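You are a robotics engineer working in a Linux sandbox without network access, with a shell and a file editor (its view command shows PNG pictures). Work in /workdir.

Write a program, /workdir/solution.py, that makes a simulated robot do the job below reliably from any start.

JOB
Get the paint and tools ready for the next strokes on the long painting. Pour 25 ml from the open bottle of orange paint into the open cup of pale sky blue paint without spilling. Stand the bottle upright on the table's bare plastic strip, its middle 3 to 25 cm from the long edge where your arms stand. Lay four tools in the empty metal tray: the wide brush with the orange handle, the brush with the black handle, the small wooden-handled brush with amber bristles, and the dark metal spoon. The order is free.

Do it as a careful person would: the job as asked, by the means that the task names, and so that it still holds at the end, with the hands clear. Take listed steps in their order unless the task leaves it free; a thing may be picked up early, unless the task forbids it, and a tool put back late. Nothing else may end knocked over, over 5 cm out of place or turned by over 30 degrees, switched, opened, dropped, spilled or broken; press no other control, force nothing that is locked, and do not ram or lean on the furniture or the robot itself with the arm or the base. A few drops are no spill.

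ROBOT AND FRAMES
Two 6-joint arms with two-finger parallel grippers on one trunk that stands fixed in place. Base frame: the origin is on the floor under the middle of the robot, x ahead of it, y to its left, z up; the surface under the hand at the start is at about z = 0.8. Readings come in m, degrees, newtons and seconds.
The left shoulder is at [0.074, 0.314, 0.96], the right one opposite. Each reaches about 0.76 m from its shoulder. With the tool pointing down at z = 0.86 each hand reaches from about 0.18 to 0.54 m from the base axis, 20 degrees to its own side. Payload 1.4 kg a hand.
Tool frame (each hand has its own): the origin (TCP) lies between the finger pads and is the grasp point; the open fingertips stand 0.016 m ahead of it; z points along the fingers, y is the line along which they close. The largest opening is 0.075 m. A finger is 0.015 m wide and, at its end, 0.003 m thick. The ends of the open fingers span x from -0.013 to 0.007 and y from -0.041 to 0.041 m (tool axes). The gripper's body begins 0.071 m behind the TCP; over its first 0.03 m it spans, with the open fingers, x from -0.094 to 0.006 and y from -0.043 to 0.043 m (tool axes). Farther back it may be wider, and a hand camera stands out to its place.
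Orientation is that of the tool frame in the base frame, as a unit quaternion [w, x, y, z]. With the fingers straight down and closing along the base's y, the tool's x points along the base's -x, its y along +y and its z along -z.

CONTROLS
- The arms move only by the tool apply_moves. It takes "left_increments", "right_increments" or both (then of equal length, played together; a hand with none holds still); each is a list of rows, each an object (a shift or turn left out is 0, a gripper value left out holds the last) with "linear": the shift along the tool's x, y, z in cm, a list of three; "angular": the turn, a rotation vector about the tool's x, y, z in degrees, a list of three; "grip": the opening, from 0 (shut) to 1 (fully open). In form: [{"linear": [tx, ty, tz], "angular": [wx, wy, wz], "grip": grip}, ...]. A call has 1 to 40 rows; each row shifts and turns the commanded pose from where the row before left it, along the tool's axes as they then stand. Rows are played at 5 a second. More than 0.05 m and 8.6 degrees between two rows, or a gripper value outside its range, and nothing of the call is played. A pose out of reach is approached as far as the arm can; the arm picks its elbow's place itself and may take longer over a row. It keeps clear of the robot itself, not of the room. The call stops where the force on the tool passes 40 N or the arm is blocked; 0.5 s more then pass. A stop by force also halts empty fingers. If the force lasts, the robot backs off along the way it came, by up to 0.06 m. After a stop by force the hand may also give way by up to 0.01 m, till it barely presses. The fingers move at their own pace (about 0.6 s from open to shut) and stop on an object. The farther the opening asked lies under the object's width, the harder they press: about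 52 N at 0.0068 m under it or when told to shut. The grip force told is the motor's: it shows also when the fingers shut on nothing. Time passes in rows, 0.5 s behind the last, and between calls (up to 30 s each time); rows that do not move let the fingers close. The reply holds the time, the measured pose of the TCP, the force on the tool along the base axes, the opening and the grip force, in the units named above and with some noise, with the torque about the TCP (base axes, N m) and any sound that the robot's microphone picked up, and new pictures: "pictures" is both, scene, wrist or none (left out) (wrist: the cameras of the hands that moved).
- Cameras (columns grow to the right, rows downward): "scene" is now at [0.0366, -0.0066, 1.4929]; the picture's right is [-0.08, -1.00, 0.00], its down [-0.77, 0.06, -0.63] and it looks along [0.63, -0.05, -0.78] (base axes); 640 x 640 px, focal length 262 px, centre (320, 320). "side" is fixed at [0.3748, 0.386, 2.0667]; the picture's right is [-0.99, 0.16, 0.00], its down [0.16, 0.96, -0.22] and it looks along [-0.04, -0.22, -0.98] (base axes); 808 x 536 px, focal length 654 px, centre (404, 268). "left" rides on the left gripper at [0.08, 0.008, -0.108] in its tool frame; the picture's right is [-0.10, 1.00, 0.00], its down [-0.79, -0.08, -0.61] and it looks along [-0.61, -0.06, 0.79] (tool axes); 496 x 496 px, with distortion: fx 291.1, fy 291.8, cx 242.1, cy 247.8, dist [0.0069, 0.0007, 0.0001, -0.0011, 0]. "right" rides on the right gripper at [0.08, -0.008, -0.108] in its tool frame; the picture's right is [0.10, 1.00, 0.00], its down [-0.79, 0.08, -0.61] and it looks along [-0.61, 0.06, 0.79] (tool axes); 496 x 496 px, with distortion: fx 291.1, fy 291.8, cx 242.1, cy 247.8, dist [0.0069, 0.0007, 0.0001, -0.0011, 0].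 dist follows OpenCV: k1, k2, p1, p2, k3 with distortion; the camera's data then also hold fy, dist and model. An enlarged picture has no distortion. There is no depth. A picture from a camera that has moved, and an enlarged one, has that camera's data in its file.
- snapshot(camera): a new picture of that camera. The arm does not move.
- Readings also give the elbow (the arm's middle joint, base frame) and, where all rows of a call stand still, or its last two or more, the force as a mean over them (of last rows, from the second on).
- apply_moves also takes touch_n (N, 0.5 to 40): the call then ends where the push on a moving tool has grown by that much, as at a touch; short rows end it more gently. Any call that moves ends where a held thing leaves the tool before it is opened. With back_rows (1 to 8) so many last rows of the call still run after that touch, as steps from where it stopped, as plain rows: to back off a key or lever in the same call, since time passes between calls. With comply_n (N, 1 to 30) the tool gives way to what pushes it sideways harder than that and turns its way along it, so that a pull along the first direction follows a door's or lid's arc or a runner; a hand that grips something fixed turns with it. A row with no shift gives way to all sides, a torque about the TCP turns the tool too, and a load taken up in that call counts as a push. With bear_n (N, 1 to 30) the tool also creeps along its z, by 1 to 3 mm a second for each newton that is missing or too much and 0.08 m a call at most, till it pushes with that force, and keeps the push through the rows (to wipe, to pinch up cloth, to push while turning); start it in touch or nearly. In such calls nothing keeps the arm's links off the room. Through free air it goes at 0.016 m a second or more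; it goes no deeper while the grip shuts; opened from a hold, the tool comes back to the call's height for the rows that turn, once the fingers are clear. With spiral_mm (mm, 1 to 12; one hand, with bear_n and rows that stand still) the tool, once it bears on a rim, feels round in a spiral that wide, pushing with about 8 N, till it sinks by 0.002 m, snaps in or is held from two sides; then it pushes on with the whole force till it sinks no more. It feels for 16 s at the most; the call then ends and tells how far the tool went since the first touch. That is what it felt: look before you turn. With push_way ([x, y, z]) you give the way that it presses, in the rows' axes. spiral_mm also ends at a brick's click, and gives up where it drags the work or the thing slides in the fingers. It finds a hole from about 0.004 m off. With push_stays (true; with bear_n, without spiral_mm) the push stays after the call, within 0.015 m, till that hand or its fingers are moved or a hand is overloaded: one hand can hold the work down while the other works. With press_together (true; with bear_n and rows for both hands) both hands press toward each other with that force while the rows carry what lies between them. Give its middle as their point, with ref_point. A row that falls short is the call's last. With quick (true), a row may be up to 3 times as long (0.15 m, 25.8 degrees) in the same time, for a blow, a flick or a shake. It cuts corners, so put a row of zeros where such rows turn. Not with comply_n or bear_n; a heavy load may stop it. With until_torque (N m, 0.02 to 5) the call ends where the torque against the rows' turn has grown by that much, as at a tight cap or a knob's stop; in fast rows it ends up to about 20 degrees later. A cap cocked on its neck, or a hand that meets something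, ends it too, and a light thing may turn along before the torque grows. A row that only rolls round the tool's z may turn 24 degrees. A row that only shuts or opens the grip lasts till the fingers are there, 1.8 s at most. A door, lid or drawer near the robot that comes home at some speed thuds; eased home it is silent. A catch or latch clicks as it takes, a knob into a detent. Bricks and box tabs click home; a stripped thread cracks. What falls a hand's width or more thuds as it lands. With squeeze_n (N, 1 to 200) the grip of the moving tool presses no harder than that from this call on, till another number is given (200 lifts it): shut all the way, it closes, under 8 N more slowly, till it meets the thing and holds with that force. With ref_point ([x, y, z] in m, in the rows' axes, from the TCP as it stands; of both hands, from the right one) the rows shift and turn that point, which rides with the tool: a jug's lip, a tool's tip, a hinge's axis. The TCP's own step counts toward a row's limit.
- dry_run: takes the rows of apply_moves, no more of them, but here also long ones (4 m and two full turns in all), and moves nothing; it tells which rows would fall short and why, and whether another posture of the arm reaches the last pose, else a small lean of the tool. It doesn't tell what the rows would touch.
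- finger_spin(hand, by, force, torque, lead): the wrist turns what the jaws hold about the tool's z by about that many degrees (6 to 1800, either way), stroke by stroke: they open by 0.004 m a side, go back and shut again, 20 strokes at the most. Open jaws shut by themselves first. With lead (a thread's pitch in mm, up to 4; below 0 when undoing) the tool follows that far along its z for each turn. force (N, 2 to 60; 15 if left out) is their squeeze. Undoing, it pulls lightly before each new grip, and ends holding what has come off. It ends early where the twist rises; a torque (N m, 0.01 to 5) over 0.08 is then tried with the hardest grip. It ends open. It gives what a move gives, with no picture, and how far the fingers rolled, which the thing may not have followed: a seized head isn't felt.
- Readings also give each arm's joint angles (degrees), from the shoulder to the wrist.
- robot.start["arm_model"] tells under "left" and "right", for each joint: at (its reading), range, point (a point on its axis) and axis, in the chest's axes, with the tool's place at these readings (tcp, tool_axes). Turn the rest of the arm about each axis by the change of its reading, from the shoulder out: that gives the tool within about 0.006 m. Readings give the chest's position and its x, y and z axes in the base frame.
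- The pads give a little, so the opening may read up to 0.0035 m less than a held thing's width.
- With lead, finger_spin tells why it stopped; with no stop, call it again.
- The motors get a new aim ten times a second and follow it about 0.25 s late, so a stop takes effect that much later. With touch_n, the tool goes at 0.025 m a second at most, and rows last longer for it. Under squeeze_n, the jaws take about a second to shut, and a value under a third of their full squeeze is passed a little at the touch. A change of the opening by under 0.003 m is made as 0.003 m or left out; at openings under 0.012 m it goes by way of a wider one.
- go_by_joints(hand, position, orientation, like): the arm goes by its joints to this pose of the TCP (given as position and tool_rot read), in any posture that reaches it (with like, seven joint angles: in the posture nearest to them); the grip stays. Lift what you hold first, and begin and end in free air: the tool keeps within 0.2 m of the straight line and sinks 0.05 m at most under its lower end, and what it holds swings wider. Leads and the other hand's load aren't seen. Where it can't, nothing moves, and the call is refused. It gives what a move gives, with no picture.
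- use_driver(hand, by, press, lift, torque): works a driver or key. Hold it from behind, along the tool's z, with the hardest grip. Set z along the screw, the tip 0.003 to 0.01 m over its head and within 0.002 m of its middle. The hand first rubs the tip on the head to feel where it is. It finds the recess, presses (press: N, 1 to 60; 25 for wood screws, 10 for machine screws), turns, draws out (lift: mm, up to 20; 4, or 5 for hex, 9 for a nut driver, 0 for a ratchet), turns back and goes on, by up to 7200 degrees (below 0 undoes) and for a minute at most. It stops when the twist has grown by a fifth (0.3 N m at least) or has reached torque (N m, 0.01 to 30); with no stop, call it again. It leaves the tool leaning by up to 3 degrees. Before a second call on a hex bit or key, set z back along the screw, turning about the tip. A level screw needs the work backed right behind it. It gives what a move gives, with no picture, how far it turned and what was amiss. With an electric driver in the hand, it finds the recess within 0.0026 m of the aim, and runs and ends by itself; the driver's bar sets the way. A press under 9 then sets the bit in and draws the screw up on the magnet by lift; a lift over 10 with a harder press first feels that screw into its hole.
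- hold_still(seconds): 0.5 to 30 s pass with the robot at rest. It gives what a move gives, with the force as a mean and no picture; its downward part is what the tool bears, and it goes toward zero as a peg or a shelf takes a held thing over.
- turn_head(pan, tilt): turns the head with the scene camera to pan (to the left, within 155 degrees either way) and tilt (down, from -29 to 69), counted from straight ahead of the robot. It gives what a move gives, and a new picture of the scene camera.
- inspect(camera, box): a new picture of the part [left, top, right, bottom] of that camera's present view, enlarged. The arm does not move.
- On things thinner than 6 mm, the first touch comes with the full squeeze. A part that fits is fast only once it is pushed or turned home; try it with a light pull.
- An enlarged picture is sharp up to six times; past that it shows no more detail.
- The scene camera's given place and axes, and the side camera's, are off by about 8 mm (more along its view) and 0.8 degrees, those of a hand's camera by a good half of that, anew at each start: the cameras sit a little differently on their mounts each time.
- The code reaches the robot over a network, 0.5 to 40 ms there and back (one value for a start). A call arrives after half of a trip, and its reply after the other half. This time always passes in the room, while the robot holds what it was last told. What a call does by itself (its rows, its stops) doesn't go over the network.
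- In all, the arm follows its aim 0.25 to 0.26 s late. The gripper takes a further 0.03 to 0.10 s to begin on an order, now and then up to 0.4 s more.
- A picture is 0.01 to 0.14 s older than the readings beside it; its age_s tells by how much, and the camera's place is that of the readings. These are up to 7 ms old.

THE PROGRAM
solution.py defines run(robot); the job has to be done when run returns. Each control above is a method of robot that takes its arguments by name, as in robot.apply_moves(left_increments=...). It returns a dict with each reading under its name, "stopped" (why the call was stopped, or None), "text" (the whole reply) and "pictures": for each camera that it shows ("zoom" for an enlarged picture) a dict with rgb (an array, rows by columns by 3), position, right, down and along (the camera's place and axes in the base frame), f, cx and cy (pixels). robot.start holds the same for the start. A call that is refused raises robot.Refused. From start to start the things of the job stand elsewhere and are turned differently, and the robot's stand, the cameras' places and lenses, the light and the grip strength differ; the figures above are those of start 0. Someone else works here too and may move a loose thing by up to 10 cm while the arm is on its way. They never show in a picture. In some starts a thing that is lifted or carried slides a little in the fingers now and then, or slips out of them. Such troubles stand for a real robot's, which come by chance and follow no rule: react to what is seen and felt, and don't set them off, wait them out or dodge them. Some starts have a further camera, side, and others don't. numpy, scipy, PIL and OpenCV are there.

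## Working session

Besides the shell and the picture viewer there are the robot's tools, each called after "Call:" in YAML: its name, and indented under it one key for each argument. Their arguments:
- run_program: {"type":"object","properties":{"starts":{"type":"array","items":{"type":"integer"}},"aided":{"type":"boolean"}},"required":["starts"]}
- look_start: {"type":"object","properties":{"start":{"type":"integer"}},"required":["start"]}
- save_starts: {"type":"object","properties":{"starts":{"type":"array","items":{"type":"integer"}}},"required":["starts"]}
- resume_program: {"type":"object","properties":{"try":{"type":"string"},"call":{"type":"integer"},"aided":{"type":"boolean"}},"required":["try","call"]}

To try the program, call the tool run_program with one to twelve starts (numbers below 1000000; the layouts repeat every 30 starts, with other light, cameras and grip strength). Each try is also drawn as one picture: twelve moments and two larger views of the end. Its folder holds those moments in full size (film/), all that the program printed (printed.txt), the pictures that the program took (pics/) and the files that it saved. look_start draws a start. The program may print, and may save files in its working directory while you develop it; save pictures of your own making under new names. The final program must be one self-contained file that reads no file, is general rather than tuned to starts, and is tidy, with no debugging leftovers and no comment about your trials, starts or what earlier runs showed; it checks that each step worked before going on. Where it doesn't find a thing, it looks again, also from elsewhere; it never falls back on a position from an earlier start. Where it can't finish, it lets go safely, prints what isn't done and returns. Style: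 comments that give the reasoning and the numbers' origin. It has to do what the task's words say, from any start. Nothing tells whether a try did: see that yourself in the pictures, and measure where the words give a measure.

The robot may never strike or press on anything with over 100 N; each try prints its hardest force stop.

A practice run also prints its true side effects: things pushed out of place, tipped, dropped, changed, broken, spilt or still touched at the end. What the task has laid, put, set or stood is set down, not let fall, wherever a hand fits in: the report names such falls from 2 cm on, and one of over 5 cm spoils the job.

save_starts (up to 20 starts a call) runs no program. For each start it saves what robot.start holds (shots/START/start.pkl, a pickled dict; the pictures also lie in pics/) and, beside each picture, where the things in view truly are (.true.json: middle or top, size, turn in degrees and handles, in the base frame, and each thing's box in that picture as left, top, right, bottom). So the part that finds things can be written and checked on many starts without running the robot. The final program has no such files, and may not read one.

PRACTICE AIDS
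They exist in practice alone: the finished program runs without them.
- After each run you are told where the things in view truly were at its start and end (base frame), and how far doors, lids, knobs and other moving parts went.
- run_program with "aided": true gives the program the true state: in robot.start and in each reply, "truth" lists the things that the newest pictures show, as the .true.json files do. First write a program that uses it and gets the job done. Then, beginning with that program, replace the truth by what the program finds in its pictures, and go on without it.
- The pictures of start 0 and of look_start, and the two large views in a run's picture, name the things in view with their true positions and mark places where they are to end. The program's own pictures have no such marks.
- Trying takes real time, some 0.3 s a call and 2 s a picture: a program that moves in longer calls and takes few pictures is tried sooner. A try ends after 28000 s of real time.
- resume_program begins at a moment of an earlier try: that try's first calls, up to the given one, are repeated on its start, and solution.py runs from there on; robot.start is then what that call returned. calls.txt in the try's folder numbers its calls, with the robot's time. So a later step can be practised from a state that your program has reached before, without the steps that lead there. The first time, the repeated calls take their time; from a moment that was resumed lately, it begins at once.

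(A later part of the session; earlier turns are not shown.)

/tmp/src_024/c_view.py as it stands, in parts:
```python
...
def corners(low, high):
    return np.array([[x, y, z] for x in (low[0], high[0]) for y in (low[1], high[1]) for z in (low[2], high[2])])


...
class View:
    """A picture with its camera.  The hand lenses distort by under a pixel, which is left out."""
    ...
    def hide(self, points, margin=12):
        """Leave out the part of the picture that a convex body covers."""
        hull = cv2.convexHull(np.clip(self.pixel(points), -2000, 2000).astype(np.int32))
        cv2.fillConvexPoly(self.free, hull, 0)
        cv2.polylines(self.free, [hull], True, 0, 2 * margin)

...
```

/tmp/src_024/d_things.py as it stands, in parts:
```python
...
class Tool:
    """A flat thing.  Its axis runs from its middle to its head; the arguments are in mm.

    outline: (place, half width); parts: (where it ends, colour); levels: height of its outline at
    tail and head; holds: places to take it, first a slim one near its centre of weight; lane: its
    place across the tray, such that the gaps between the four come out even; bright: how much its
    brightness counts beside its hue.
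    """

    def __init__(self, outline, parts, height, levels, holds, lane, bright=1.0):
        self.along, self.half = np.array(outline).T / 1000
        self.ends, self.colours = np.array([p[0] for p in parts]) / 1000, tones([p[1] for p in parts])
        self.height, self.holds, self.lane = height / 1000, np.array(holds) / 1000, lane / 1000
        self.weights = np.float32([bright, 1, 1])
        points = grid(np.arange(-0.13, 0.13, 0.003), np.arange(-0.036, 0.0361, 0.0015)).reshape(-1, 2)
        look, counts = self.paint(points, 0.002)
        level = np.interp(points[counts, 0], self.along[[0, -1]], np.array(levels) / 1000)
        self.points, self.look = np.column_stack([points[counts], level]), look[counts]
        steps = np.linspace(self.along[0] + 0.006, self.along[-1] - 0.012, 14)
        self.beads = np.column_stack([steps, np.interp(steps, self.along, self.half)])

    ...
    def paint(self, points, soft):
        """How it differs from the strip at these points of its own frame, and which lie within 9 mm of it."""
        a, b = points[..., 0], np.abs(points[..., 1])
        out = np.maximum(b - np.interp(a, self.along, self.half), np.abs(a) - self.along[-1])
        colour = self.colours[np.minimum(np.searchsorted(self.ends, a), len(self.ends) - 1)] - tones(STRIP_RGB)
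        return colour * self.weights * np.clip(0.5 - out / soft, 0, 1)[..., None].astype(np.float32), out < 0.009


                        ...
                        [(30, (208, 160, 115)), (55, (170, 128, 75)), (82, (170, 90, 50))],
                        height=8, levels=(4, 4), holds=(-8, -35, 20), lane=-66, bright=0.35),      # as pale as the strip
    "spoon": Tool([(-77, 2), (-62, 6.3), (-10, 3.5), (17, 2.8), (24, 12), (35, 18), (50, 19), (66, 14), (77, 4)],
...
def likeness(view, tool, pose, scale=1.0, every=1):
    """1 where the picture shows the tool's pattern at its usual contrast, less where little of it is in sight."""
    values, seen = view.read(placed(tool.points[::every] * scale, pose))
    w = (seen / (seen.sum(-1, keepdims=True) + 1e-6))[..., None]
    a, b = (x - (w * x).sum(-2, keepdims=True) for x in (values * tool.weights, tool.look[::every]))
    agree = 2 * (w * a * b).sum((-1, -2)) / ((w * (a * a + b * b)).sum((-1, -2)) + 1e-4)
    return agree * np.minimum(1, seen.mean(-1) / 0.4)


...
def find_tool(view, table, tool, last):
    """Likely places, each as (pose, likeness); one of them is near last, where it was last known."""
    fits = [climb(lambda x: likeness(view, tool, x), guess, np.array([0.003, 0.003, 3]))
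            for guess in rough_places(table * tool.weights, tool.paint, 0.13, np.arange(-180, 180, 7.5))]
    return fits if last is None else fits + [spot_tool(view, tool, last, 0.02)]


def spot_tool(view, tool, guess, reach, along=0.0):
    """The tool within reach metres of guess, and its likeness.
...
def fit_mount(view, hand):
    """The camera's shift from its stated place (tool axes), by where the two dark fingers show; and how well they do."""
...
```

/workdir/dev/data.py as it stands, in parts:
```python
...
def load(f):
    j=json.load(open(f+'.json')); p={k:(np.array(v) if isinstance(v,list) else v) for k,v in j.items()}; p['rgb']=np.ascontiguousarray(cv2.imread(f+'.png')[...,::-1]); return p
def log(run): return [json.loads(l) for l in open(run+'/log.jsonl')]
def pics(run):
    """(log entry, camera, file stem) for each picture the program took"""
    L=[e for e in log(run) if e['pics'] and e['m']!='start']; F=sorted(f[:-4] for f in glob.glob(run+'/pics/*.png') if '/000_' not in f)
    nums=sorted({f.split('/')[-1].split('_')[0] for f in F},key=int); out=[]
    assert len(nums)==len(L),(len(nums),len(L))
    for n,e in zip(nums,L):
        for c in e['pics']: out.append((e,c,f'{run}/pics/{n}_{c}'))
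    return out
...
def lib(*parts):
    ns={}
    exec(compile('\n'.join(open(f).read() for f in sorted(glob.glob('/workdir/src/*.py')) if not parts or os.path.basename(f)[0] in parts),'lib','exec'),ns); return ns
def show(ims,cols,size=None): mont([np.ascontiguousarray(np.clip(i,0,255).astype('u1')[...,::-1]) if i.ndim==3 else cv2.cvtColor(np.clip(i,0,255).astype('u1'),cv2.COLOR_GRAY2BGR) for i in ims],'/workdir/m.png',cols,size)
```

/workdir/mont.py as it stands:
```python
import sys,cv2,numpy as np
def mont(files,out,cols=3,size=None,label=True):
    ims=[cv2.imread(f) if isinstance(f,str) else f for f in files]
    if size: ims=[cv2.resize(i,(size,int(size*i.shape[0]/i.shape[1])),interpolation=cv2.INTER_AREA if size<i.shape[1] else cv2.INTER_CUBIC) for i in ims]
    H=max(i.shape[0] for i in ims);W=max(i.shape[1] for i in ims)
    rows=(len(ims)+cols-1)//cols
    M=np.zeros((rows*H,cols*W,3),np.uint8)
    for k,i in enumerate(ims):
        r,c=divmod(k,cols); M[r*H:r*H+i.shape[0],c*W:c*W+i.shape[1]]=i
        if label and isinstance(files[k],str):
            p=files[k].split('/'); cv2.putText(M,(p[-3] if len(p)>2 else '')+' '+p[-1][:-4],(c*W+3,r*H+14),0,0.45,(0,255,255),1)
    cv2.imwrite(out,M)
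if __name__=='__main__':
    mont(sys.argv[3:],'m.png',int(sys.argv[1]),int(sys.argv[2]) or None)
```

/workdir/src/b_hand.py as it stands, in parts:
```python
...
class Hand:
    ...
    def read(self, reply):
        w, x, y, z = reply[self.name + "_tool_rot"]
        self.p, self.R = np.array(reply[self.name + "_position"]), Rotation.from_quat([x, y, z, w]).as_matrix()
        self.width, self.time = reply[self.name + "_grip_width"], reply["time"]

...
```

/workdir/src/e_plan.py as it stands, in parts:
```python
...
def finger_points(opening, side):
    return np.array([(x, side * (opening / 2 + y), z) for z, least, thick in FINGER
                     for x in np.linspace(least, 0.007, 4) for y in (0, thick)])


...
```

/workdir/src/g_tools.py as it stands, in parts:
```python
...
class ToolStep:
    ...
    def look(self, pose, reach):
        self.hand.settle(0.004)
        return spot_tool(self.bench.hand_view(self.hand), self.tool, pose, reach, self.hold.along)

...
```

```bash
cd /workdir; cat src/h_bottle.py
```

```text
# ---------------------------------------------------------------- pouring, and standing the bottle
AMOUNT, CLOSE_ENOUGH = 25.0, 2.0          # ml; the gauge itself is good to about 2 ml
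STILL_DRY = 54                            # degrees of tilt at which no paint leaves the bottle, full to its shoulder
STEEPEST = 95                             # level, plus the error of the arm's readings


def bottle_stands(bench):
    """Seen upright and 3 to 25 cm from the edge, with 2 cm to spare for the camera's error."""
    return "bottle" in bench.place and "bottle" not in bench.unseen and 0.05 < bench.place["bottle"][0] - bench.edge < 0.23


class BottleStep:
    """Takes the bottle, pours what is still to be poured, and stands it on the strip."""

    def __init__(self, bench):
        self.bench, self.hand, self.watcher = bench, bench.left, bench.right
        self.poured = 0.0
        self.lean = self.first_lean = self.swing = self.way = self.twist = self.load = None
        self.aim = None                       # the hand's offset over the cup

    def enough(self):
        return self.poured > AMOUNT - 2 * CLOSE_ENOUGH

    def holding(self):
        return self.load is not None and self.hand.width > 0.025      # the neck, the slimmest part, is 35 mm

    def run(self):
        self.load = None
        self.take()
        try:
            if not self.enough() and "cup" not in self.bench.unseen:
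                self.pour()
        finally:
            self.bench.park(self.watcher)
            if self.holding():
                self.stand()

    def take(self):
        bench, hand, origin = self.bench, self.hand, self.bench.place["bottle"]
        plan = plan_hold(hand, origin, bench.posts(but=["bottle"]))
        if plan is None or plan[1] < 0:
            raise Setback("no way to the bottle")
        yaw, self.lean = plan[2:]
        foot, axis = at(origin + hand.offset[:2], TABLE), UP

        def facing(back):                     # the readings' upright is some degrees off the bottle's
            p, R = holding_pose(np.zeros(3), yaw, self.lean, back)
            upright = turned(np.degrees(np.cross(UP, axis)))
            return foot + upright @ p, upright @ R

        bench.travel(hand, *facing(BACKS[0]), opening=OPEN)
        # The fingers have 7 mm to spare a side, so the hand looks three times on its way in.
        for back, spans in zip(BACKS, ([0.05, 0.05, 0.03], [0.012, 0.012, 0.008], [0.016, 0.008, 0.001])):
            if back < BACKS[0]:
                hand.move(*facing(back), step=0.01)
            hand.settle()
            foot, axis, score = BOTTLE.spot(bench.hand_view(hand), foot, axis, np.diag(spans) @ rot(UP, yaw).T)
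            if score < 0.65:
                raise Setback("the bottle isn't where it was")
            if back == BACKS[0]:
                bench.confirm("bottle", foot, score)
            hand.way_out = facing(BACKS[0])
            hand.move(*facing(back), step=0.01)
            hand.settle()
        hand.grip(0, squeeze_n=40)            # ten times its weight, and it keeps its shape
        if not 0.055 < hand.width < 0.064:    # across its middle it reads 57 to 59 mm
            hand.grip(OPEN)
            raise Setback("the fingers didn't close on the bottle")
        hand.offset, hand.way_out = foot - at(origin, TABLE), (hand.goal[0] + 0.04 * UP, None)
        self.swing, self.first_lean = Swing(bench.robot, *self.held(), HOLD), self.lean
        self.load = bottle_points(self.lean)
        bench.take_up("bottle")
        hand.back_out()

    def held(self):
        """The held bottle's foot and axis, by the arm's readings."""
        p, R = holding_pose(np.zeros(3), 0, self.lean)
        return self.hand.p - self.hand.R @ R.T @ p, self.hand.R @ R.T @ UP

    def slid(self):
        """Whether the bottle has turned between the fingers; from then on its new lean in the hand counts."""
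        lean = self.first_lean - self.swing.degrees()
        if not 4 < abs(lean - self.lean) < 35:
            return False
        self.lean, self.load = lean, bottle_points(lean)
        return True

    def tipped(self, tilt):
        p, R = pouring_pose(self.bench.place["cup"], self.lean, self.way, self.twist, tilt)
        return p + self.aim, R

    def line_up(self, tilt):
        """Tips the bottle so far and corrects its place by the head camera; False if the cup isn't there any more.

        Bottle and cup are in one picture, so the camera's own error drops out.
        """
        bench, hand, cup = self.bench, self.hand, self.bench.place["cup"]
        self.slid()
        hand.move(*self.tipped(tilt), step=0.008, turn=3)
        hand.settle()
        foot, axis = self.held()
        foot = foot - self.aim
        view = bench.zoom(np.vstack([at(cup, TABLE) + corners((-0.06, -0.06, 0), (0.06, 0.06, 0.1)),
                                     foot + corners([-0.08] * 3, [0.08] * 3)]))
        seen, score = CUP.fit(view, cup, bench.strip)
        if score < 0.5 or math.dist(seen, cup) > 0.008:
            return False
        line = (foot - view.eye) / np.linalg.norm(foot - view.eye)
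        across = heading(bearing(line) + 90)
        seen, seen_axis, score = BOTTLE.spot(view, foot, axis, [0.035 * across, 0.035 * np.cross(line, across), 0.0015 * line])
        if score < 0.45:
            raise Setback("the held bottle doesn't show")
        # The fitted lean is rough, so only half of it is carried on to the lip.
        self.aim = self.aim - (seen - foot) - 0.5 * BOTTLE.height * (seen_axis - axis)
        return True

    def watch(self):
        """The right hand's camera on the cup: a Gauge that is set to zero, or None."""
        bench, robot, cup = self.bench, self.bench.robot, self.bench.place["cup"]
        for p, R in watching_poses(self.watcher, cup, bench.posts())[:3]:
            bench.travel(self.watcher, p + self.watcher.offset, R, opening=OPEN)
            self.watcher.settle(0.004)
            robot.hold_still(seconds=1)
            gauge = Gauge(robot, cup + self.watcher.offset[:2])
            if gauge.zero(calm=self.poured == 0):
                return gauge
        return None

    def pour(self):
        bench, hand = self.bench, self.hand
        for _ in range(3):
            plan = plan_pour(hand, bench.place["cup"], self.lean, bench.posts())
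            if plan is None:
                break
            (self.way, self.twist), self.aim = plan, hand.offset
            bench.travel(hand, *self.tipped(40), self.load)
            gauge = self.watch() if self.line_up(40) else None
            if gauge is not None and self.line_up(STILL_DRY - 2):
                try:
                    return self.measure_out(gauge)
                finally:
                    hand.move(*self.tipped(40), step=0.012, turn=8)
            # Upright, aside and higher than the cup, wherever that is now, and look for it again.
            hand.move(*self.tipped(40), step=0.012)
            bench.park(self.watcher)
            bench.travel(hand, *holding_pose(np.array([bench.edge + 0.12, 0.45, 0.95]), 28, self.lean), self.load)
            if bench.locate(bench.head_view(), ["cup"]):
                break
        raise Setback("the cup isn't to be reached or read")

    def measure_out(self, gauge):
        """Lets the paint run and reads it again at rest; tops it up if it is short."""
        before, tilt = self.poured, STILL_DRY
        self.hand.move(*self.tipped(tilt), step=0.008, turn=3)
        self.hand.settle()
        for _ in range(3):
            tilt = self.let_run(gauge, before, tilt)
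            self.hand.move(*self.tipped(tilt - 15), turn=8)
            self.bench.robot.hold_still(seconds=1.5)
            readings = [ml for ml in (gauge.poured() for _ in range(3)) if ml is not None]
            self.poured = before + float(np.median(readings)) if readings else self.poured
            if self.poured > AMOUNT - CLOSE_ENOUGH:
                return
            tilt -= 2

    def let_run(self, gauge, before, tilt):
        """Tips in small steps, a picture to each, until the amount is about to be reached; returns the last tilt.

        The bottle's fill sets where the paint starts.  From there each degree gives about 9 ml, and
        1 ml a second more.
        """
        history, doubts, steepest = [], 0, STEEPEST
        while tilt < steepest and doubts < 3:
            p, R = self.tipped(tilt)
            if self.hand.comfort(p - self.hand.offset, R, 0) < 1:
                raise Setback("the hand can't tip the bottle far enough")
            self.hand.move(p, R, turn=3)
            ml = gauge.poured()
            if ml is None:
                tilt, doubts = tilt - 3, doubts + 1
                continue
            self.poured, doubts = before + max(ml, 0), 0
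            history = history[-3:] + [(self.hand.time, self.poured)]
            flow = max(0, np.polyfit(*np.transpose(history), 1)[0]) if len(history) > 2 else 0
            left = AMOUNT - self.poured
            if left < 1.6 * flow + 0.3:       # what runs on until the next picture and while it tips back
                return tilt
            if ml < 1.5:
                tilt += -3 if self.slid() else 1.5 if tilt < 66 else 0.6
            else:
                steepest = min(steepest, tilt + 12)
                tilt += float(np.clip(0.1 + 0.4 * (min(1.8, 0.4 + left / 6) - flow), -0.5, 0.5))
        raise Setback("the level in the cup doesn't rise as it should")

    def stand(self):
        bench, hand = self.bench, self.hand
        posts = bench.posts()
        for _ in range(5):
            lean = min(self.lean, 72)         # beyond, the hand's camera would come down first
            plan = plan_stand(hand, bench.edge, bench.bare, posts, lean) if self.holding() else None
            if plan is None:
                break
            spot, yaw = plan
            foot = at(spot, TABLE) + hand.offset
            p, R = holding_pose(foot, yaw, lean)
            try:
                hand.back_out()
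                bench.travel(hand, p + 0.04 * UP, R, self.load)
                if self.slid():
                    continue
                hand.settle()
                hand.way_out = hand.goal
                hand.touch_down(p[2])
            except Setback as setback:
                print(setback)
                posts = np.vstack([posts, [*spot, 0.0, TABLE + 0.001]])      # try elsewhere
                continue
            hand.way_out = holding_pose(foot, yaw, lean, BACKS[0])
            hand.grip(OPEN)
            self.load = None
            bench.put_down("bottle", spot)
            return hand.back_out()
        raise Setback("the bottle couldn't be stood")
```

```bash
cd /workdir; grep -n "" runs/027_start40/notes.txt | sed -n 1,140p | cut -c1-220 | grep -n -i -E "spoon|!!" | head -40; cat /tmp/v6.py; ls runs/027_start40 runs/027_start40/pics | head -80; cat dev/log.py
```

```text
23:23: 158.4 #150 NEXT spoon (l -0.012 0 30 0 tray) [  0.417   0.306 -75.48 ] TRUE [0.412, 0.315, 0.803] y104.0 t4
25:25: 170.0 #152   !! confirm the spoon isn't where it was
26:26: 170.0 #152   !! take the spoon isn't where it was
28:28: 175.4 #156 NEXT spoon (l -0.012 0 30 0 tray) [  0.418   0.306 -75.512] TRUE [0.412, 0.315, 0.803] y104.0 t4
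30:30: 187.1 #158   !! confirm the spoon isn't where it was
31:31: 187.1 #158   !! take the spoon isn't where it was
33:33: 192.5 #162 NEXT spoon (l -0.012 0 30 0 tray) [  0.417   0.306 -75.571] TRUE [0.412, 0.315, 0.803] y104.0 t4
35:35: 204.2 #164   !! confirm the spoon isn't where it was
36:36: 204.2 #164   !! take the spoon isn't where it was
38:38: 209.7 #168 NEXT spoon (l -0.012 0 30 0 tray) [  0.418   0.306 -75.543] TRUE [0.412, 0.315, 0.803] y104.0 t4
40:40: 220.8 #170   !! confirm the spoon isn't where it was
41:41: 220.8 #170   !! take the spoon isn't where it was
43:43: 226.2 #174 NEXT spoon (l -0.012 0 30 0 tray) [  0.418   0.306 -75.53 ] TRUE [0.412, 0.315, 0.803] y104.0 t4
45:45: 237.4 #176   !! confirm the spoon isn't where it was
46:46: 237.4 #176   !! take the spoon isn't where it was
48:48: 242.9 #180 NEXT spoon (l -0.012 0 30 0 tray) [  0.418   0.306 -75.546] TRUE [0.412, 0.315, 0.803] y104.0 t4
50:50: 254.2 #182   !! confirm the spoon isn't where it was
51:51: 254.2 #182   !! take the spoon isn't where it was
from data import *
F=[]
for a in sys.argv[3:]:
    run,N=a.split(':'); N=[int(x) for x in N.split(',')]
    F+=[f+'.png' for e,c,f in pics('runs/'+run) if e['n'] in N]
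mont(F,'m.png',int(sys.argv[1]),int(sys.argv[2]))
runs/027_start40:
calls.txt
film
film.png
log.jsonl
notes.txt
pics
printed.txt
solution.py

runs/027_start40/pics:
000_left.json
000_left.png
000_right.json
000_right.png
000_scene.json
000_scene.png
000_side.json
000_side.png
001_scene.json
001_scene.png
002_left.json
002_left.png
003_right.json
003_right.png
010_zoom.json
010_zoom.png
011_zoom.json
011_zoom.png
012_zoom.json
012_zoom.png
016_left.json
016_left.png
019_left.json
019_left.png
040_zoom.json
040_zoom.png
063_zoom.json
063_zoom.png
064_zoom.json
064_zoom.png
065_zoom.json
065_zoom.png
069_right.json
069_right.png
072_right.json
072_right.png
098_zoom.json
098_zoom.png
123_zoom.json
123_zoom.png
124_zoom.json
124_zoom.png
125_zoom.json
125_zoom.png
129_right.json
129_right.png
132_right.json
132_right.png
151_zoom.json
151_zoom.png
171_zoom.json
171_zoom.png
172_zoom.json
172_zoom.png
173_zoom.json
173_zoom.png
176_left.json
176_left.png
178_zoom.json
178_zoom.png
179_zoom.json
179_zoom.png
180_zoom.json
180_zoom.png
183_left.json
183_left.png
185_zoom.json
185_zoom.png
186_zoom.json

# ---- development only
import json as _json, time as _time
class Logged:
    def __init__(s,robot):
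        s._r=robot; s.start=robot.start; s.Refused=robot.Refused; s.n=0; s.tag=''; s.f=open('log.jsonl','w'); s.last=robot.start; s._w('start',{},robot.start)
    def _w(s,m,k,r):
        d={'n':s.n,'m':m,'tag':s.tag,'k':{a:b for a,b in k.items() if 'incre' not in a},'pics':list(r.get('pictures',{}))}
        d.update({a:b for a,b in r.items() if a not in ('pictures','text','arm_model')})
        s.f.write(_json.dumps(d,default=lambda o:o.tolist())+'\n'); s.f.flush()
    def __getattr__(s,m):
        def call(**k):
            r=getattr(s._r,m)(**k); s.n+=1; s._w(m,k,r); s.last={**s.last,**r}; return r
        return call
    def truth(s,name):
        return next((t for t in s.last.get('truth',[]) if name in t['name']),None)
```

```bash
cd /workdir; ./py /tmp/v6.py 2 600 027_start40:152,158; cat dev/data.py | head -80; cat dev/e_full.py; cat runs/027_start40/notes.txt | cut -c1-200 | head -30
```

```text
import sys,json,glob,os,numpy as np,cv2
sys.path[:0]=['/workdir','/workdir/dev']
from mont import mont
np.set_printoptions(precision=4,suppress=True,linewidth=200)
def load(f):
    j=json.load(open(f+'.json')); p={k:(np.array(v) if isinstance(v,list) else v) for k,v in j.items()}; p['rgb']=np.ascontiguousarray(cv2.imread(f+'.png')[...,::-1]); return p
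def log(run): return [json.loads(l) for l in open(run+'/log.jsonl')]
def pics(run):
    """(log entry, camera, file stem) for each picture the program took"""
    L=[e for e in log(run) if e['pics'] and e['m']!='start']; F=sorted(f[:-4] for f in glob.glob(run+'/pics/*.png') if '/000_' not in f)
    nums=sorted({f.split('/')[-1].split('_')[0] for f in F},key=int); out=[]
    assert len(nums)==len(L),(len(nums),len(L))
    for n,e in zip(nums,L):
        for c in e['pics']: out.append((e,c,f'{run}/pics/{n}_{c}'))
    return out
NAME=dict(bottle='orange squeeze bottle',cup='sky blue paint cup',wide='wide orange brush',black='black mop brush',small='small amber brush',spoon='old spoon',tray='metal drip tray',cap='orange nozzle cap',strip='bare front strip')
def truth(e): return {k:t for t in e.get('truth',[]) for k,n in NAME.items() if t['name']==n}
def lib(*parts):
    ns={}
    exec(compile('\n'.join(open(f).read() for f in sorted(glob.glob('/workdir/src/*.py')) if not parts or os.path.basename(f)[0] in parts),'lib','exec'),ns); return ns
def show(ims,cols,size=None): mont([np.ascontiguousarray(np.clip(i,0,255).astype('u1')[...,::-1]) if i.ndim==3 else cv2.cvtColor(np.clip(i,0,255).astype('u1'),cv2.COLOR_GRAY2BGR) for i in ims],'/workdir/m.png',cols,size)
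import sys as _sys
_F=None; _R=None
_K={'wide brush':'wide orange','black brush':'black mop','small brush':'small amber','spoon':'old spoon','bottle':'squeeze bottle','cup':'blue paint cup','tray':'drip tray','cap':'nozzle cap'}
def _f(x):
    if isinstance(x,(float,np.floating)): return '%.3f'%x
    if isinstance(x,np.ndarray): return np.array2string(x,precision=3,suppress_small=True) if x.size<8 else '..'
    if isinstance(x,(tuple,list)): return '('+' '.join(_f(y) for y in x)+')'
    return str(x)
def P(*a): print('%6.1f'%_R.last['time'],'#%d'%_R.n,*map(_f,a),file=_F,flush=True)
def _t(name):
    t=_R.truth(_K[name]); return '' if not t else 'TRUE %s y%s t%s'%(t['centre'],t['yaw'],t.get('tilt'))
def _wrap(owner,name,after=None,tag=None):
    g=globals(); f=g[name] if owner is None else getattr(owner,name)
    def w(*a,**k):
        old=_R.tag
        if tag: _R.tag=tag if isinstance(tag,str) else tag(*a)
        try: r=f(*a,**k)
        except Setback as e: P('  !!',name,e); raise
        finally: _R.tag=old
        if after: after(r,*a)
        return r
    if owner is None: g[name]=w
    else: setattr(owner,name,w)
def _by(): return _sys._getframe(3).f_code.co_name
_S={}
_wrap(None,'find_tool',lambda r,v,t,tool,last:_S.__setitem__([n for n in TOOLS if TOOLS[n] is tool][0][:2],'%.2f'%max(s for p,s in r)))
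_wrap(None,'find_tray',lambda r,*a:_S.__setitem__('tray','%.2f'%max(s for p,s in r)))
_wrap(Round,'find',lambda r,s,*a:_S.__setitem__('bo' if s is BOTTLE else 'cup','%.2f'%max(s for p,s in r)))
def _loc(r,b,*a): P('locate',' '.join(k+v[1:] for k,v in _S.items()),'unseen',r,'cap',b.place.get('cap')); _S.clear()
_wrap(Bench,'locate',_loc)
_wrap(Bench,'survey',None,'survey')
_wrap(None,'next_step',lambda r,b,*a:P('NEXT',r[0],(r[1].hand.name[0],*r[1].hold[1:],r[1].places.__name__[:4]) if hasattr(r[1],'hold') else '',b.place.get(r[0]),_t(r[0]) if r[0] else ''))
_wrap(None,'spot_tool',lambda r,*a:_by()=='look' and P('  spot',r))
_wrap(None,'tray_stays',lambda r,*a:r or P('  tray_stays',r))
_wrap(Round,'spot',lambda r,s,v,f,*a:P('  bottle',(r[0]-f)*1000,r[2],_t('bottle')))
_wrap(Round,'fit',lambda r,s,v,f,*a:_by()=='line_up' and P('  cup',(r[0]-f)*1000,r[1],_t('cup')))
_wrap(ToolStep,'take',lambda r,s:P('  taken',s.hand.width,s.hand.offset*1000,_t(s.name)),lambda s:'take '+s.name)
_wrap(ToolStep,'carry',lambda r,s:P('  over',r[0],r[1].roll,s.hand.width,_t(s.name)),lambda s:'carry '+s.name)
_wrap(ToolStep,'put',lambda r,s,*a:P('  put',_t(s.name)))
def _bz(tag):
    h=_B.hand; old=_R.tag; _R.tag=tag; v=View(_R.snapshot(camera='left')['pictures']['left']); xy=_B.bench.place['bottle']
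    _R.inspect(camera='left',box=v.box(at(xy,TABLE)+corners((-0.04,-0.04,-0.03),(0.04,0.04,0.19)))); _R.tag=old
_hv=Bench.hand_view
def _hv2(s,h):
    if _R.tag=='take bottle' and not hasattr(_B,'seen'): _B.seen=1; _bz('b0')
    return _hv(s,h)
Bench.hand_view=_hv2
_wrap(BottleStep,'__init__',lambda r,s,*a:globals().__setitem__('_B',s))
_wrap(BottleStep,'take',lambda r,s:P('  taken',s.hand.width,s.lean,s.hand.offset*1000),'take bottle')
_wrap(BottleStep,'line_up',lambda r,s,t:P('  line_up',t,r,s.aim*1000),lambda s,t:'align %d %.1f %d %d'%(t,s.way,s.twist,s.lean))
_wrap(BottleStep,'watch',None,'obs')
_wrap(Gauge,'search',lambda r,g:P('  search',r))
_wrap(Gauge,'zero',lambda r,g:P('  zero',r,g.fit,g.level*1000))
_M=[]
_wrap(BottleStep,'tipped',lambda r,s,t:setattr(s,'_t',t))
_wrap(Gauge,'poured',lambda r,g:_M.append('%.1f:%s'%(_B._t,'X' if r is None else '%.1f'%r)))
def _mo(r,s,*a): P('  pour',' '.join(_M)); _M.clear()
_wrap(BottleStep,'let_run',_mo,'pour')
_wrap(BottleStep,'measure_out',_mo,'after')
_wrap(None,'plan_stand',lambda r,h,e,b,*a:P('  stand',e,r,r and b(r[0])))
def _st(r,s): _R.hold_still(seconds=30); _bz('b1'); P('  stood',_t('bottle'))
_wrap(BottleStep,'stand',_st,'stand')
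_SW=[]
_wrap(Swing,'degrees',lambda r,s:_SW.append('%.0f'%r))
_wrap(BottleStep,'slid',lambda r,s:r and P('  SLID',s.lean,_t('bottle'),getattr(s,'_t',0)))
_wrap(BottleStep,'run',lambda r,s:(P('  swings',' '.join(_SW)),_SW.clear()))
_wrap(Bench,'confirm')
_run=run
def run(robot):
    global _F,_R; _F=open('notes.txt','w'); _R=Logged(robot); _run(_R); P('END',' '.join(_M))
  12.0 #10 locate tray.91 bo.88 wi.94 bl.91 sm.90 sp.78 cup.97 unseen () cap None
  12.0 #10 NEXT wide brush (l -0.036 0 30 0 tray) [ 0.475  0.108 -0.29 ] TRUE [0.471, 0.115, 0.809] y0.0 t2
  23.6 #13   spot ([0.473 0.113 0.538] 0.934)
  25.6 #16   spot ([0.473 0.114 0.636] 0.898)
  38.2 #31   taken 0.024 [-1.655  6.372  0.   ] TRUE [0.46, 0.118, 0.849] y0.0 t4
  41.9 #34   over [ 0.477 -0.114  0.   ] -10 0.024 TRUE [0.473, -0.105, 0.854] y-1.0 t7
  55.0 #51   put TRUE [0.482, -0.113, 0.813] y-1.0 t2
  61.4 #55 locate tray.90 bo.89 wi.90 bl.92 sm.90 sp.78 cup.98 unseen () cap [0.45  0.476]
  61.4 #55 NEXT black brush (r -0.012 0 30 0 tray) [ 0.477  0.03  -0.274] TRUE [0.471, 0.036, 0.81] y0.0 t4
  74.3 #58   spot ([0.479 0.032 2.495] 0.919)
  76.4 #61   spot ([0.486 0.033 2.003] 0.873)
  90.6 #79   taken 0.021 [9.038 3.607 0.   ] TRUE [0.467, 0.028, 0.851] y-1.0 t8
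  95.5 #84   over [ 0.464 -0.17   0.   ] 0 0.021 TRUE [0.458, -0.165, 0.86] y-3.0 t10
 110.2 #103   put TRUE [0.471, -0.162, 0.814] y-3.0 t8
 114.5 #107 locate tray.91 bo.89 wi.89 bl.88 sm.90 sp.78 cup.98 unseen () cap [0.45 0.48]
 114.5 #107 NEXT small brush (r -0.008 180 10 0 tray) [  0.421  -0.378 150.867] TRUE [0.416, -0.377, 0.804] y151.0 t1
 124.2 #110   spot ([  0.415  -0.38  154.419] 0.893)
 126.2 #113   spot ([  0.417  -0.38  154.108] 0.902)
 138.7 #128   taken 0.018 [-4.311 -2.16   0.   ] TRUE [0.408, -0.379, 0.854] y151.0 t3
 141.9 #130   over [  0.442  -0.199 180.   ] 0 0.018 TRUE [0.434, -0.2, 0.856] y177.0 t3
 154.3 #146   put TRUE [0.436, -0.202, 0.808] y177.0 t1
 158.4 #150 locate tray.91 bo.89 wi.88 bl.88 sm.85 sp.77 cup.75 unseen () cap [0.45 0.48]
 158.4 #150 NEXT spoon (l -0.012 0 30 0 tray) [  0.417   0.306 -75.48 ] TRUE [0.412, 0.315, 0.803] y104.0 t4
 170.0 #152   spot ([  0.426   0.317 -88.118] 0.549)
 170.0 #152   !! confirm the spoon isn't where it was
 170.0 #152   !! take the spoon isn't where it was
 175.4 #156 locate tray.91 bo.89 wi.88 bl.88 sm.84 sp.78 cup.98 unseen () cap [0.45 0.48]
 175.4 #156 NEXT spoon (l -0.012 0 30 0 tray) [  0.418   0.306 -75.512] TRUE [0.412, 0.315, 0.803] y104.0 t4
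 187.1 #158   spot ([  0.426   0.316 -88.247] 0.546)
 187.1 #158   !! confirm the spoon isn't where it was
```

View /workdir/m.png

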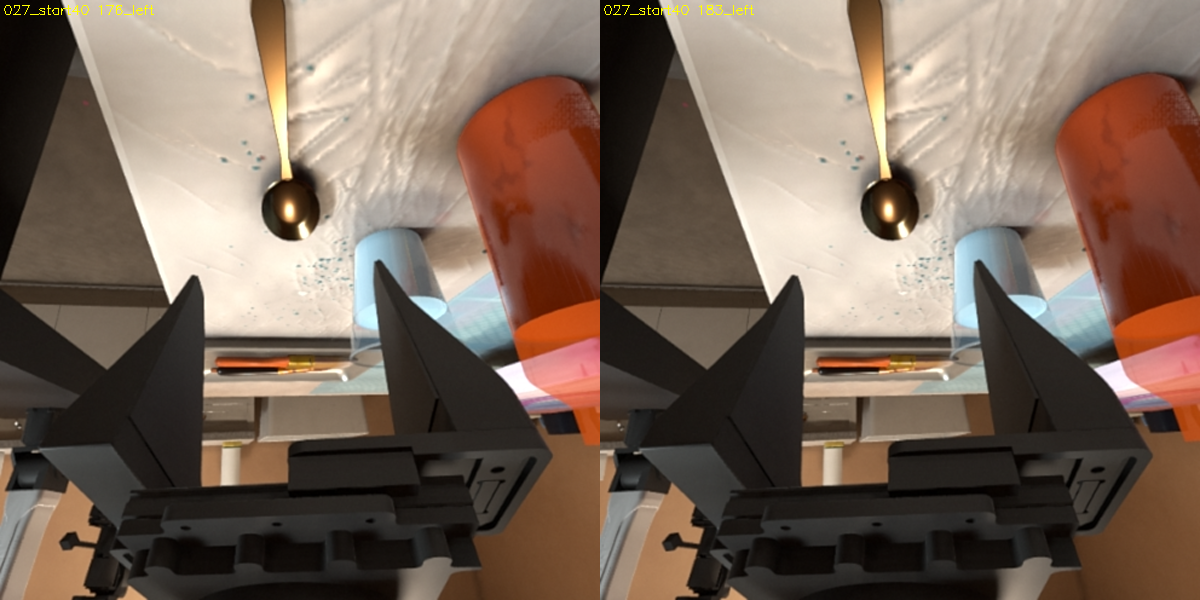

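```bash
cd /workdir; ls runs | wc -l; ls runs | sed 's/_start.*//' | sort | uniq -c | tr '\n' ' '; cat > /tmp/sp1.py <<'E'
from data import *
import pickle
S=[]
for run in sorted(glob.glob('runs/0[12]*')):
    if not os.path.exists(run+'/log.jsonl') or not os.path.exists(run+'/notes.txt'): continue
    try: P=pics(run)
    except AssertionError: continue
    notes=open(run+'/notes.txt').read().split('\n')
    import re
    sp={}
    for l in notes:
        m=re.match(r'\s*[\d.]+ #(\d+)\s+spot \(\[(.*?)\] ([\d.]+)\)',l)
        if m: sp[int(m[1])]=(np.array(m[2].split(),float),float(m[3]))
    for e,c,f in P:
        if e['tag'].startswith('take ') and e['tag']!='take bottle' and c in('left','right') and e['n'] in sp:
            S.append(dict(run=run,f=f,e=e,c=c,name=e['tag'][5:],pose=sp[e['n']][0],score=sp[e['n']][1]))
pickle.dump(S,open('/tmp/spots.pk','wb'))
for n in ('spoon','wide brush','black brush','small brush'):
    s=np.array([x['score'] for x in S if x['name']==n]); print(n,len(s),np.sort(s)[:16],np.median(s))
E
./py /tmp/sp1.py
```

```text
75
      1 003       1 004       1 005       1 006       1 007       1 008       1 009       8 010       1 011       1 012       1 013       2 014      10 015       1 016       1 017       2 018       4 019       3 020       2 021       8 022       3 023       8 024       4 025       1 026       8 027 spoon 56 [0.544 0.546 0.547 0.549 0.562 0.592 0.67  0.674 0.732 0.737 0.74  0.742 0.749 0.749 0.755 0.755] 0.8075000000000001
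wide brush 65 [0.825 0.836 0.849 0.854 0.858 0.861 0.868 0.869 0.871 0.878 0.888 0.888 0.888 0.888 0.89  0.891] 0.904
black brush 51 [0.843 0.848 0.849 0.849 0.859 0.86  0.864 0.872 0.873 0.884 0.885 0.886 0.889 0.89  0.902 0.904] 0.912
small brush 57 [0.468 0.482 0.491 0.494 0.521 0.527 0.56  0.592 0.646 0.687 0.712 0.716 0.725 0.73  0.732 0.738] 0.854
```

```bash
cd /workdir; cat > /tmp/sp2.py <<'E'
from data import *
import pickle
L=lib(); S=pickle.load(open('/tmp/spots.pk','rb')); name=sys.argv[1]
S=sorted([x for x in S if x['name']==name],key=lambda x:x['score'])
ims=[];seen=set()
for x in S:
    k=(x['run'],round(x['score'],1))
    if k in seen: continue
    seen.add(k)
    im=load(x['f'])['rgb'][:330,80:410].copy(); cv2.putText(im,'%s %.2f'%(x['run'][5:],x['score']),(4,320),0,0.5,(0,255,0),1); ims.append(im)
show(ims[:int(sys.argv[2])],6,260)
E
./py /tmp/sp2.py spoon 30
```

```text
(no output)
```

View /workdir/m.png

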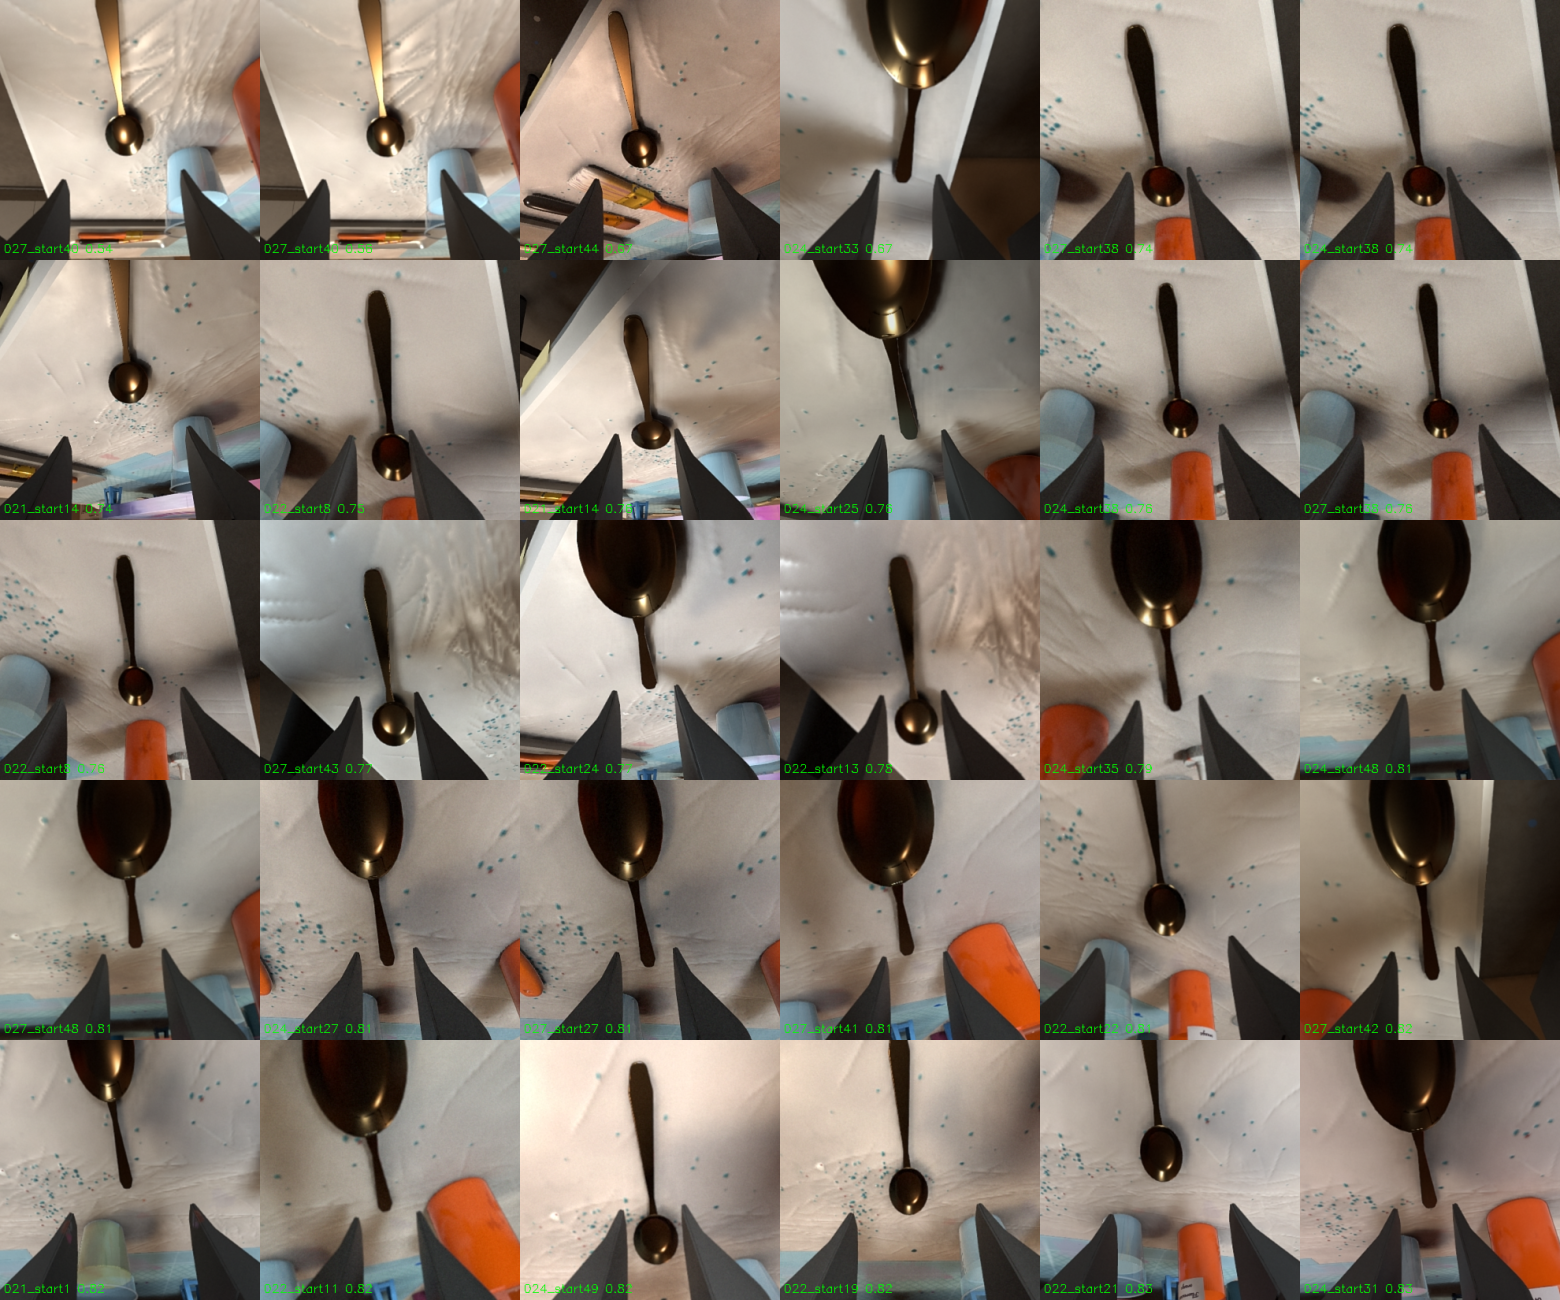

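```bash
cd /workdir; python3 - <<'E'
import re
s=open('src/d_things.py').read()
s=s.replace('''place across the tray, such that the gaps between the four come out even; bright: how much its
    brightness counts beside its hue.
    """

    def __init__(self, outline, parts, height, levels, holds, lane, bright=1.0):''','''place across the tray, such that the gaps between the four come out even; dark: the mix of tones
    that stands for its brightness.
    """

    def __init__(self, outline, parts, height, levels, holds, lane, bright=(1, 0, 0)):''').replace('dark: the mix','bright: the mix')
s=s.replace("self.weights = np.float32([bright, 1, 1])","self.mix = np.float32([bright, (0, 1, 0), (0, 0, 1)]).T")
s=s.replace("return colour * self.weights * np.clip","return colour @ self.mix * np.clip")
s=s.replace("bright=0.35)","bright=(0.35, 0, 0))")
s=s.replace("values * tool.weights","values @ tool.mix").replace("table * tool.weights","table @ tool.mix")
open('src/d_things.py','w').write(s)
E
grep -n "weights\|\.mix" src/*.py; nproc
cat > /tmp/sp3.py <<'E'
from data import *
import pickle, multiprocessing as mp
L=lib(); globals().update({k:v for k,v in L.items() if k not in('log','__builtins__')})
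S=[x for x in pickle.load(open('/tmp/spots.pk','rb')) if x['name']=='spoon']
class H: pass
def hv(x):
    e=x['e']; n=x['c']; h=H(); w,a,b,c=e[n+'_tool_rot'] if n+'_tool_rot' in e else (0,0,0,0)
    h.p,h.R,h.width=np.array(e[n+'_position']),Rotation.from_quat([a,b,c,w]).as_matrix(),e[n+'_grip_width']
    view=View(load(x['f'])); m=fit_mount(view,h); view.eye+=h.R@m[0]*(m[1]>0.5)
    for part in (finger_points(h.width,1),finger_points(h.width,-1),corners((-0.09,-0.07,-0.058),(0.006,0.07,-0.075))): view.hide(part@h.R.T+h.p)
    return view
def mk(M):
    t=Tool([(-77, 2), (-62, 6.3), (-10, 3.5), (17, 2.8), (24, 12), (35, 18), (50, 19), (66, 14), (77, 4)],[(17, (35, 25, 18)), (77, (50, 36, 24))],height=11, levels=(1, 11), holds=(-12, -36, 6), lane=62)
    t.mix=np.float32(M).T; t.look=t.look@t.mix; return t
V={'old':np.eye(3),'a':[(1,0,-1),(0,1,0),(0,0,0)],'b':[(1,0,-0.7),(0,0.7,0),(0,0,0)],'c':[(1,-0.3,-1),(0,0.7,-0.3),(0,0,0)],'d':[(1,0,-1.3),(0,0.7,-0.3),(0,0,0)],'e':[(1,0,-0.7),(0,1,0),(0,0,0.4)]}
T={k:mk(m) for k,m in V.items()}
def one(x):
    v=hv(x); g=x['pose'].copy()
    if 'start40' in x['run']: g[2]=-77
    return [spot_tool(v,t,g,0.04,-0.012) for t in T.values()]
if __name__=='__main__':
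    R=mp.Pool(4).map(one,S); print(list(V))
    for x,r in sorted(zip(S,R),key=lambda a:a[0]['score'])[:22]:
        print(x['run'][5:],' | '.join('%.2f %5.1f %5.1f %5.1f'%(s,*(p-x['pose'])*[1000,1000,1]) for p,s in r))
    print(np.median([[s for p,s in r] for r in R],0),np.min([[s for p,s in r] for r in R],0))
E
./py /tmp/sp3.py
```

```text
src/d_things.py:23:        self.mix = np.float32([bright, (0, 1, 0), (0, 0, 1)]).T
src/d_things.py:39:        return colour @ self.mix * np.clip(0.5 - out / soft, 0, 1)[..., None].astype(np.float32), out < 0.009
src/d_things.py:70:    a, b = (x - (w * x).sum(-2, keepdims=True) for x in (values @ tool.mix, tool.look[::every]))
src/d_things.py:101:            for guess in rough_places(table @ tool.mix, tool.paint, 0.13, np.arange(-180, 180, 7.5))]
2multiprocessing.pool.RemoteTraceback: 
"""
Traceback (most recent call last):
  File "/tmp/sp3.py", line 18, in one
    v=hv(x); g=x['pose'].copy()
  File "/tmp/sp3.py", line 8, in hv
    h.p,h.R,h.width=np.array(e[n+'_position']),Rotation.from_quat([a,b,c,w]).as_matrix(),e[n+'_grip_width']
                             ~^^^^^^^^^^^^^^^
KeyError: 'left_position'
"""

The above exception was the direct cause of the following exception:

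Traceback (most recent call last):
  File "/tmp/sp3.py", line 22, in <module>
    R=mp.Pool(4).map(one,S); print(list(V))
KeyError: 'left_position'
```

```bash
cd /workdir; python3 - <<'E'
s=open('/tmp/sp1.py').read()
s=s.replace("    for e,c,f in P:\n","    cur={};full={}\n    for e in log(run):\n        cur={**cur,**e}; cur.pop('truth',None); full[e['n']]=cur\n    for e,c,f in P:\n        e=full[e['n']]\n")
open('/tmp/sp1.py','w').write(s)
E
./py /tmp/sp1.py >/dev/null; ./py /tmp/sp3.py
```

```text
['old', 'a', 'b', 'c', 'd', 'e']
027_start40 0.59 -13.5   8.0  13.3 | 0.72 -11.4  -2.0  13.0 | 0.70 -12.5   2.7  13.2 | 0.72 -11.2  -2.3  13.3 | 0.75 -11.5  -2.2  13.0 | 0.69 -12.3   1.9  13.1
027_start40 0.58 -13.9   8.0  13.4 | 0.71 -12.8   1.7  13.0 | 0.69 -12.9   2.1  13.2 | 0.71 -12.6   0.5  13.0 | 0.73 -11.8  -2.5  12.9 | 0.68 -12.9   2.2  13.1
027_start40 0.59 -14.0   6.8  13.5 | 0.71 -11.9  -3.5  12.8 | 0.69 -12.8   0.6  12.9 | 0.71 -11.9  -2.9  13.0 | 0.73 -11.7  -3.7  12.9 | 0.68 -12.9   0.7  12.9
027_start40 0.58 -13.7   6.3  13.5 | 0.70 -13.0   0.5  13.0 | 0.68 -11.6  -3.6  12.9 | 0.70 -11.8  -2.7  12.8 | 0.73 -11.8  -3.6  12.8 | 0.67 -11.7  -4.3  12.9
027_start40 0.59 -13.8  -0.7  13.8 | 0.71 -12.2  -9.1  13.1 | 0.70 -13.2  -5.9  13.3 | 0.72 -13.1  -6.5  13.1 | 0.74 -11.9 -10.5  13.3 | 0.69 -13.2  -5.9  13.3
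027_start40 0.59   0.3  -2.3   0.1 | 0.71   1.6  -9.3  -0.5 | 0.70   0.8  -5.8  -0.5 | 0.72   0.7  -6.5  -0.6 | 0.74   0.8  -7.2  -0.7 | 0.69   0.6  -6.1  -0.5
027_start44 0.66   3.0  -1.7  -0.4 | 0.81   4.4  -4.8   0.9 | 0.79   1.6  -2.0   0.6 | 0.82   4.4  -4.9   0.9 | 0.83   4.3  -5.0   1.0 | 0.78   3.2  -3.5   0.8
024_start33 0.68   1.9  -0.6   0.2 | 0.71   1.8  -0.8   0.1 | 0.72   2.0  -0.3   0.2 | 0.71   1.7  -2.6  -0.1 | 0.72   1.8  -0.9   0.2 | 0.72   2.0   2.1   0.6
024_start33 0.73   1.0   0.0   0.0 | 0.77   1.0  -0.1   0.0 | 0.78   0.9  -0.1  -0.1 | 0.77   1.0  -0.1   0.0 | 0.78   0.9  -0.0   0.0 | 0.77   0.9  -0.1   0.0
027_start38 0.74  -0.0   0.8   0.1 | 0.78  -0.1   0.6   0.0 | 0.82  -0.1   0.7   0.1 | 0.81  -0.1   0.7   0.1 | 0.83  -0.2   0.6   0.2 | 0.77  -0.1   0.8   0.1
024_start38 0.74  -0.1   0.1  -0.1 | 0.79  -0.3  -0.1   0.0 | 0.82  -0.2  -0.2  -0.1 | 0.81  -0.2  -0.1   0.0 | 0.84  -0.2  -0.1  -0.0 | 0.78  -0.2  -0.1  -0.1
021_start14 0.74   1.8  -0.4  -0.1 | 0.83   2.1  -1.2   0.5 | 0.83   0.7   0.2   0.1 | 0.84   2.3  -1.4   0.5 | 0.85   2.3  -1.5   0.5 | 0.81   1.8  -0.7   0.2
022_start8 0.75  -0.4   0.1   0.0 | 0.80  -0.5   0.0   0.0 | 0.83  -0.4   0.1  -0.0 | 0.82  -0.4   0.0   0.0 | 0.84  -0.4   0.0   0.0 | 0.79  -0.4   0.2   0.0
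027_start44 0.75   0.6  -0.8  -0.1 | 0.85   0.6  -0.8   0.0 | 0.84   0.6  -0.8   0.0 | 0.86   0.6  -0.8   0.1 | 0.86   0.7  -0.9   0.1 | 0.83   0.6  -0.8  -0.0
021_start14 0.74  -4.1   5.1  -0.1 | 0.84   1.5  -0.5  -0.0 | 0.82  -3.0   3.8   0.2 | 0.82  -3.1   3.7   0.2 | 0.84   0.1   1.7   0.7 | 0.81  -3.0   3.8   0.2
024_start25 0.76   1.3  -0.4  -0.2 | 0.81   0.0   0.1   0.0 | 0.81   0.2  -0.1  -0.1 | 0.81   0.1  -0.1  -0.1 | 0.82   0.1  -0.0  -0.0 | 0.80   0.2  -0.1  -0.2
024_start38 0.75   0.4   0.1  -0.0 | 0.81   0.3  -0.2  -0.0 | 0.84   0.4  -0.1  -0.1 | 0.83   0.4  -0.1   0.0 | 0.85   0.3  -0.2  -0.0 | 0.80   0.4   0.0  -0.0
027_start38 0.76   0.5   0.0   0.0 | 0.82   0.5  -0.1   0.0 | 0.84   0.4  -0.1  -0.0 | 0.84   0.5  -0.0   0.0 | 0.86   0.4  -0.2  -0.0 | 0.81   0.4  -0.1   0.1
022_start8 0.76  -3.6   0.3  -0.0 | 0.82  -3.6   0.1  -0.0 | 0.84  -3.7   0.1  -0.0 | 0.84  -3.6   0.3  -0.0 | 0.85  -3.6   0.2   0.0 | 0.81  -3.6   0.5  -0.1
027_start43 0.77  -0.6  -0.2   0.0 | 0.84  -1.0  -1.7   0.1 | 0.84  -1.1  -1.7   0.0 | 0.84  -1.0  -1.8   0.1 | 0.85  -1.0  -1.8   0.2 | 0.83  -1.0  -1.8   0.1
022_start24 0.77   3.3  -1.8   0.0 | 0.81   2.9  -1.6  -0.0 | 0.82   3.0  -1.6   0.1 | 0.81   2.9  -1.6  -0.0 | 0.82   2.8  -1.5   0.0 | 0.81   3.2  -1.8   0.0
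022_start13 0.77  -2.1   1.1   0.2 | 0.83  -2.1   0.9   0.3 | 0.83  -2.1   1.0   0.2 | 0.84  -2.2   0.9   0.2 | 0.85  -2.1   0.8   0.3 | 0.82  -2.1   1.0   0.2
[0.8079 0.8483 0.8614 0.853  0.8598 0.8489] [0.582  0.7045 0.6762 0.7035 0.7242 0.6665]
```

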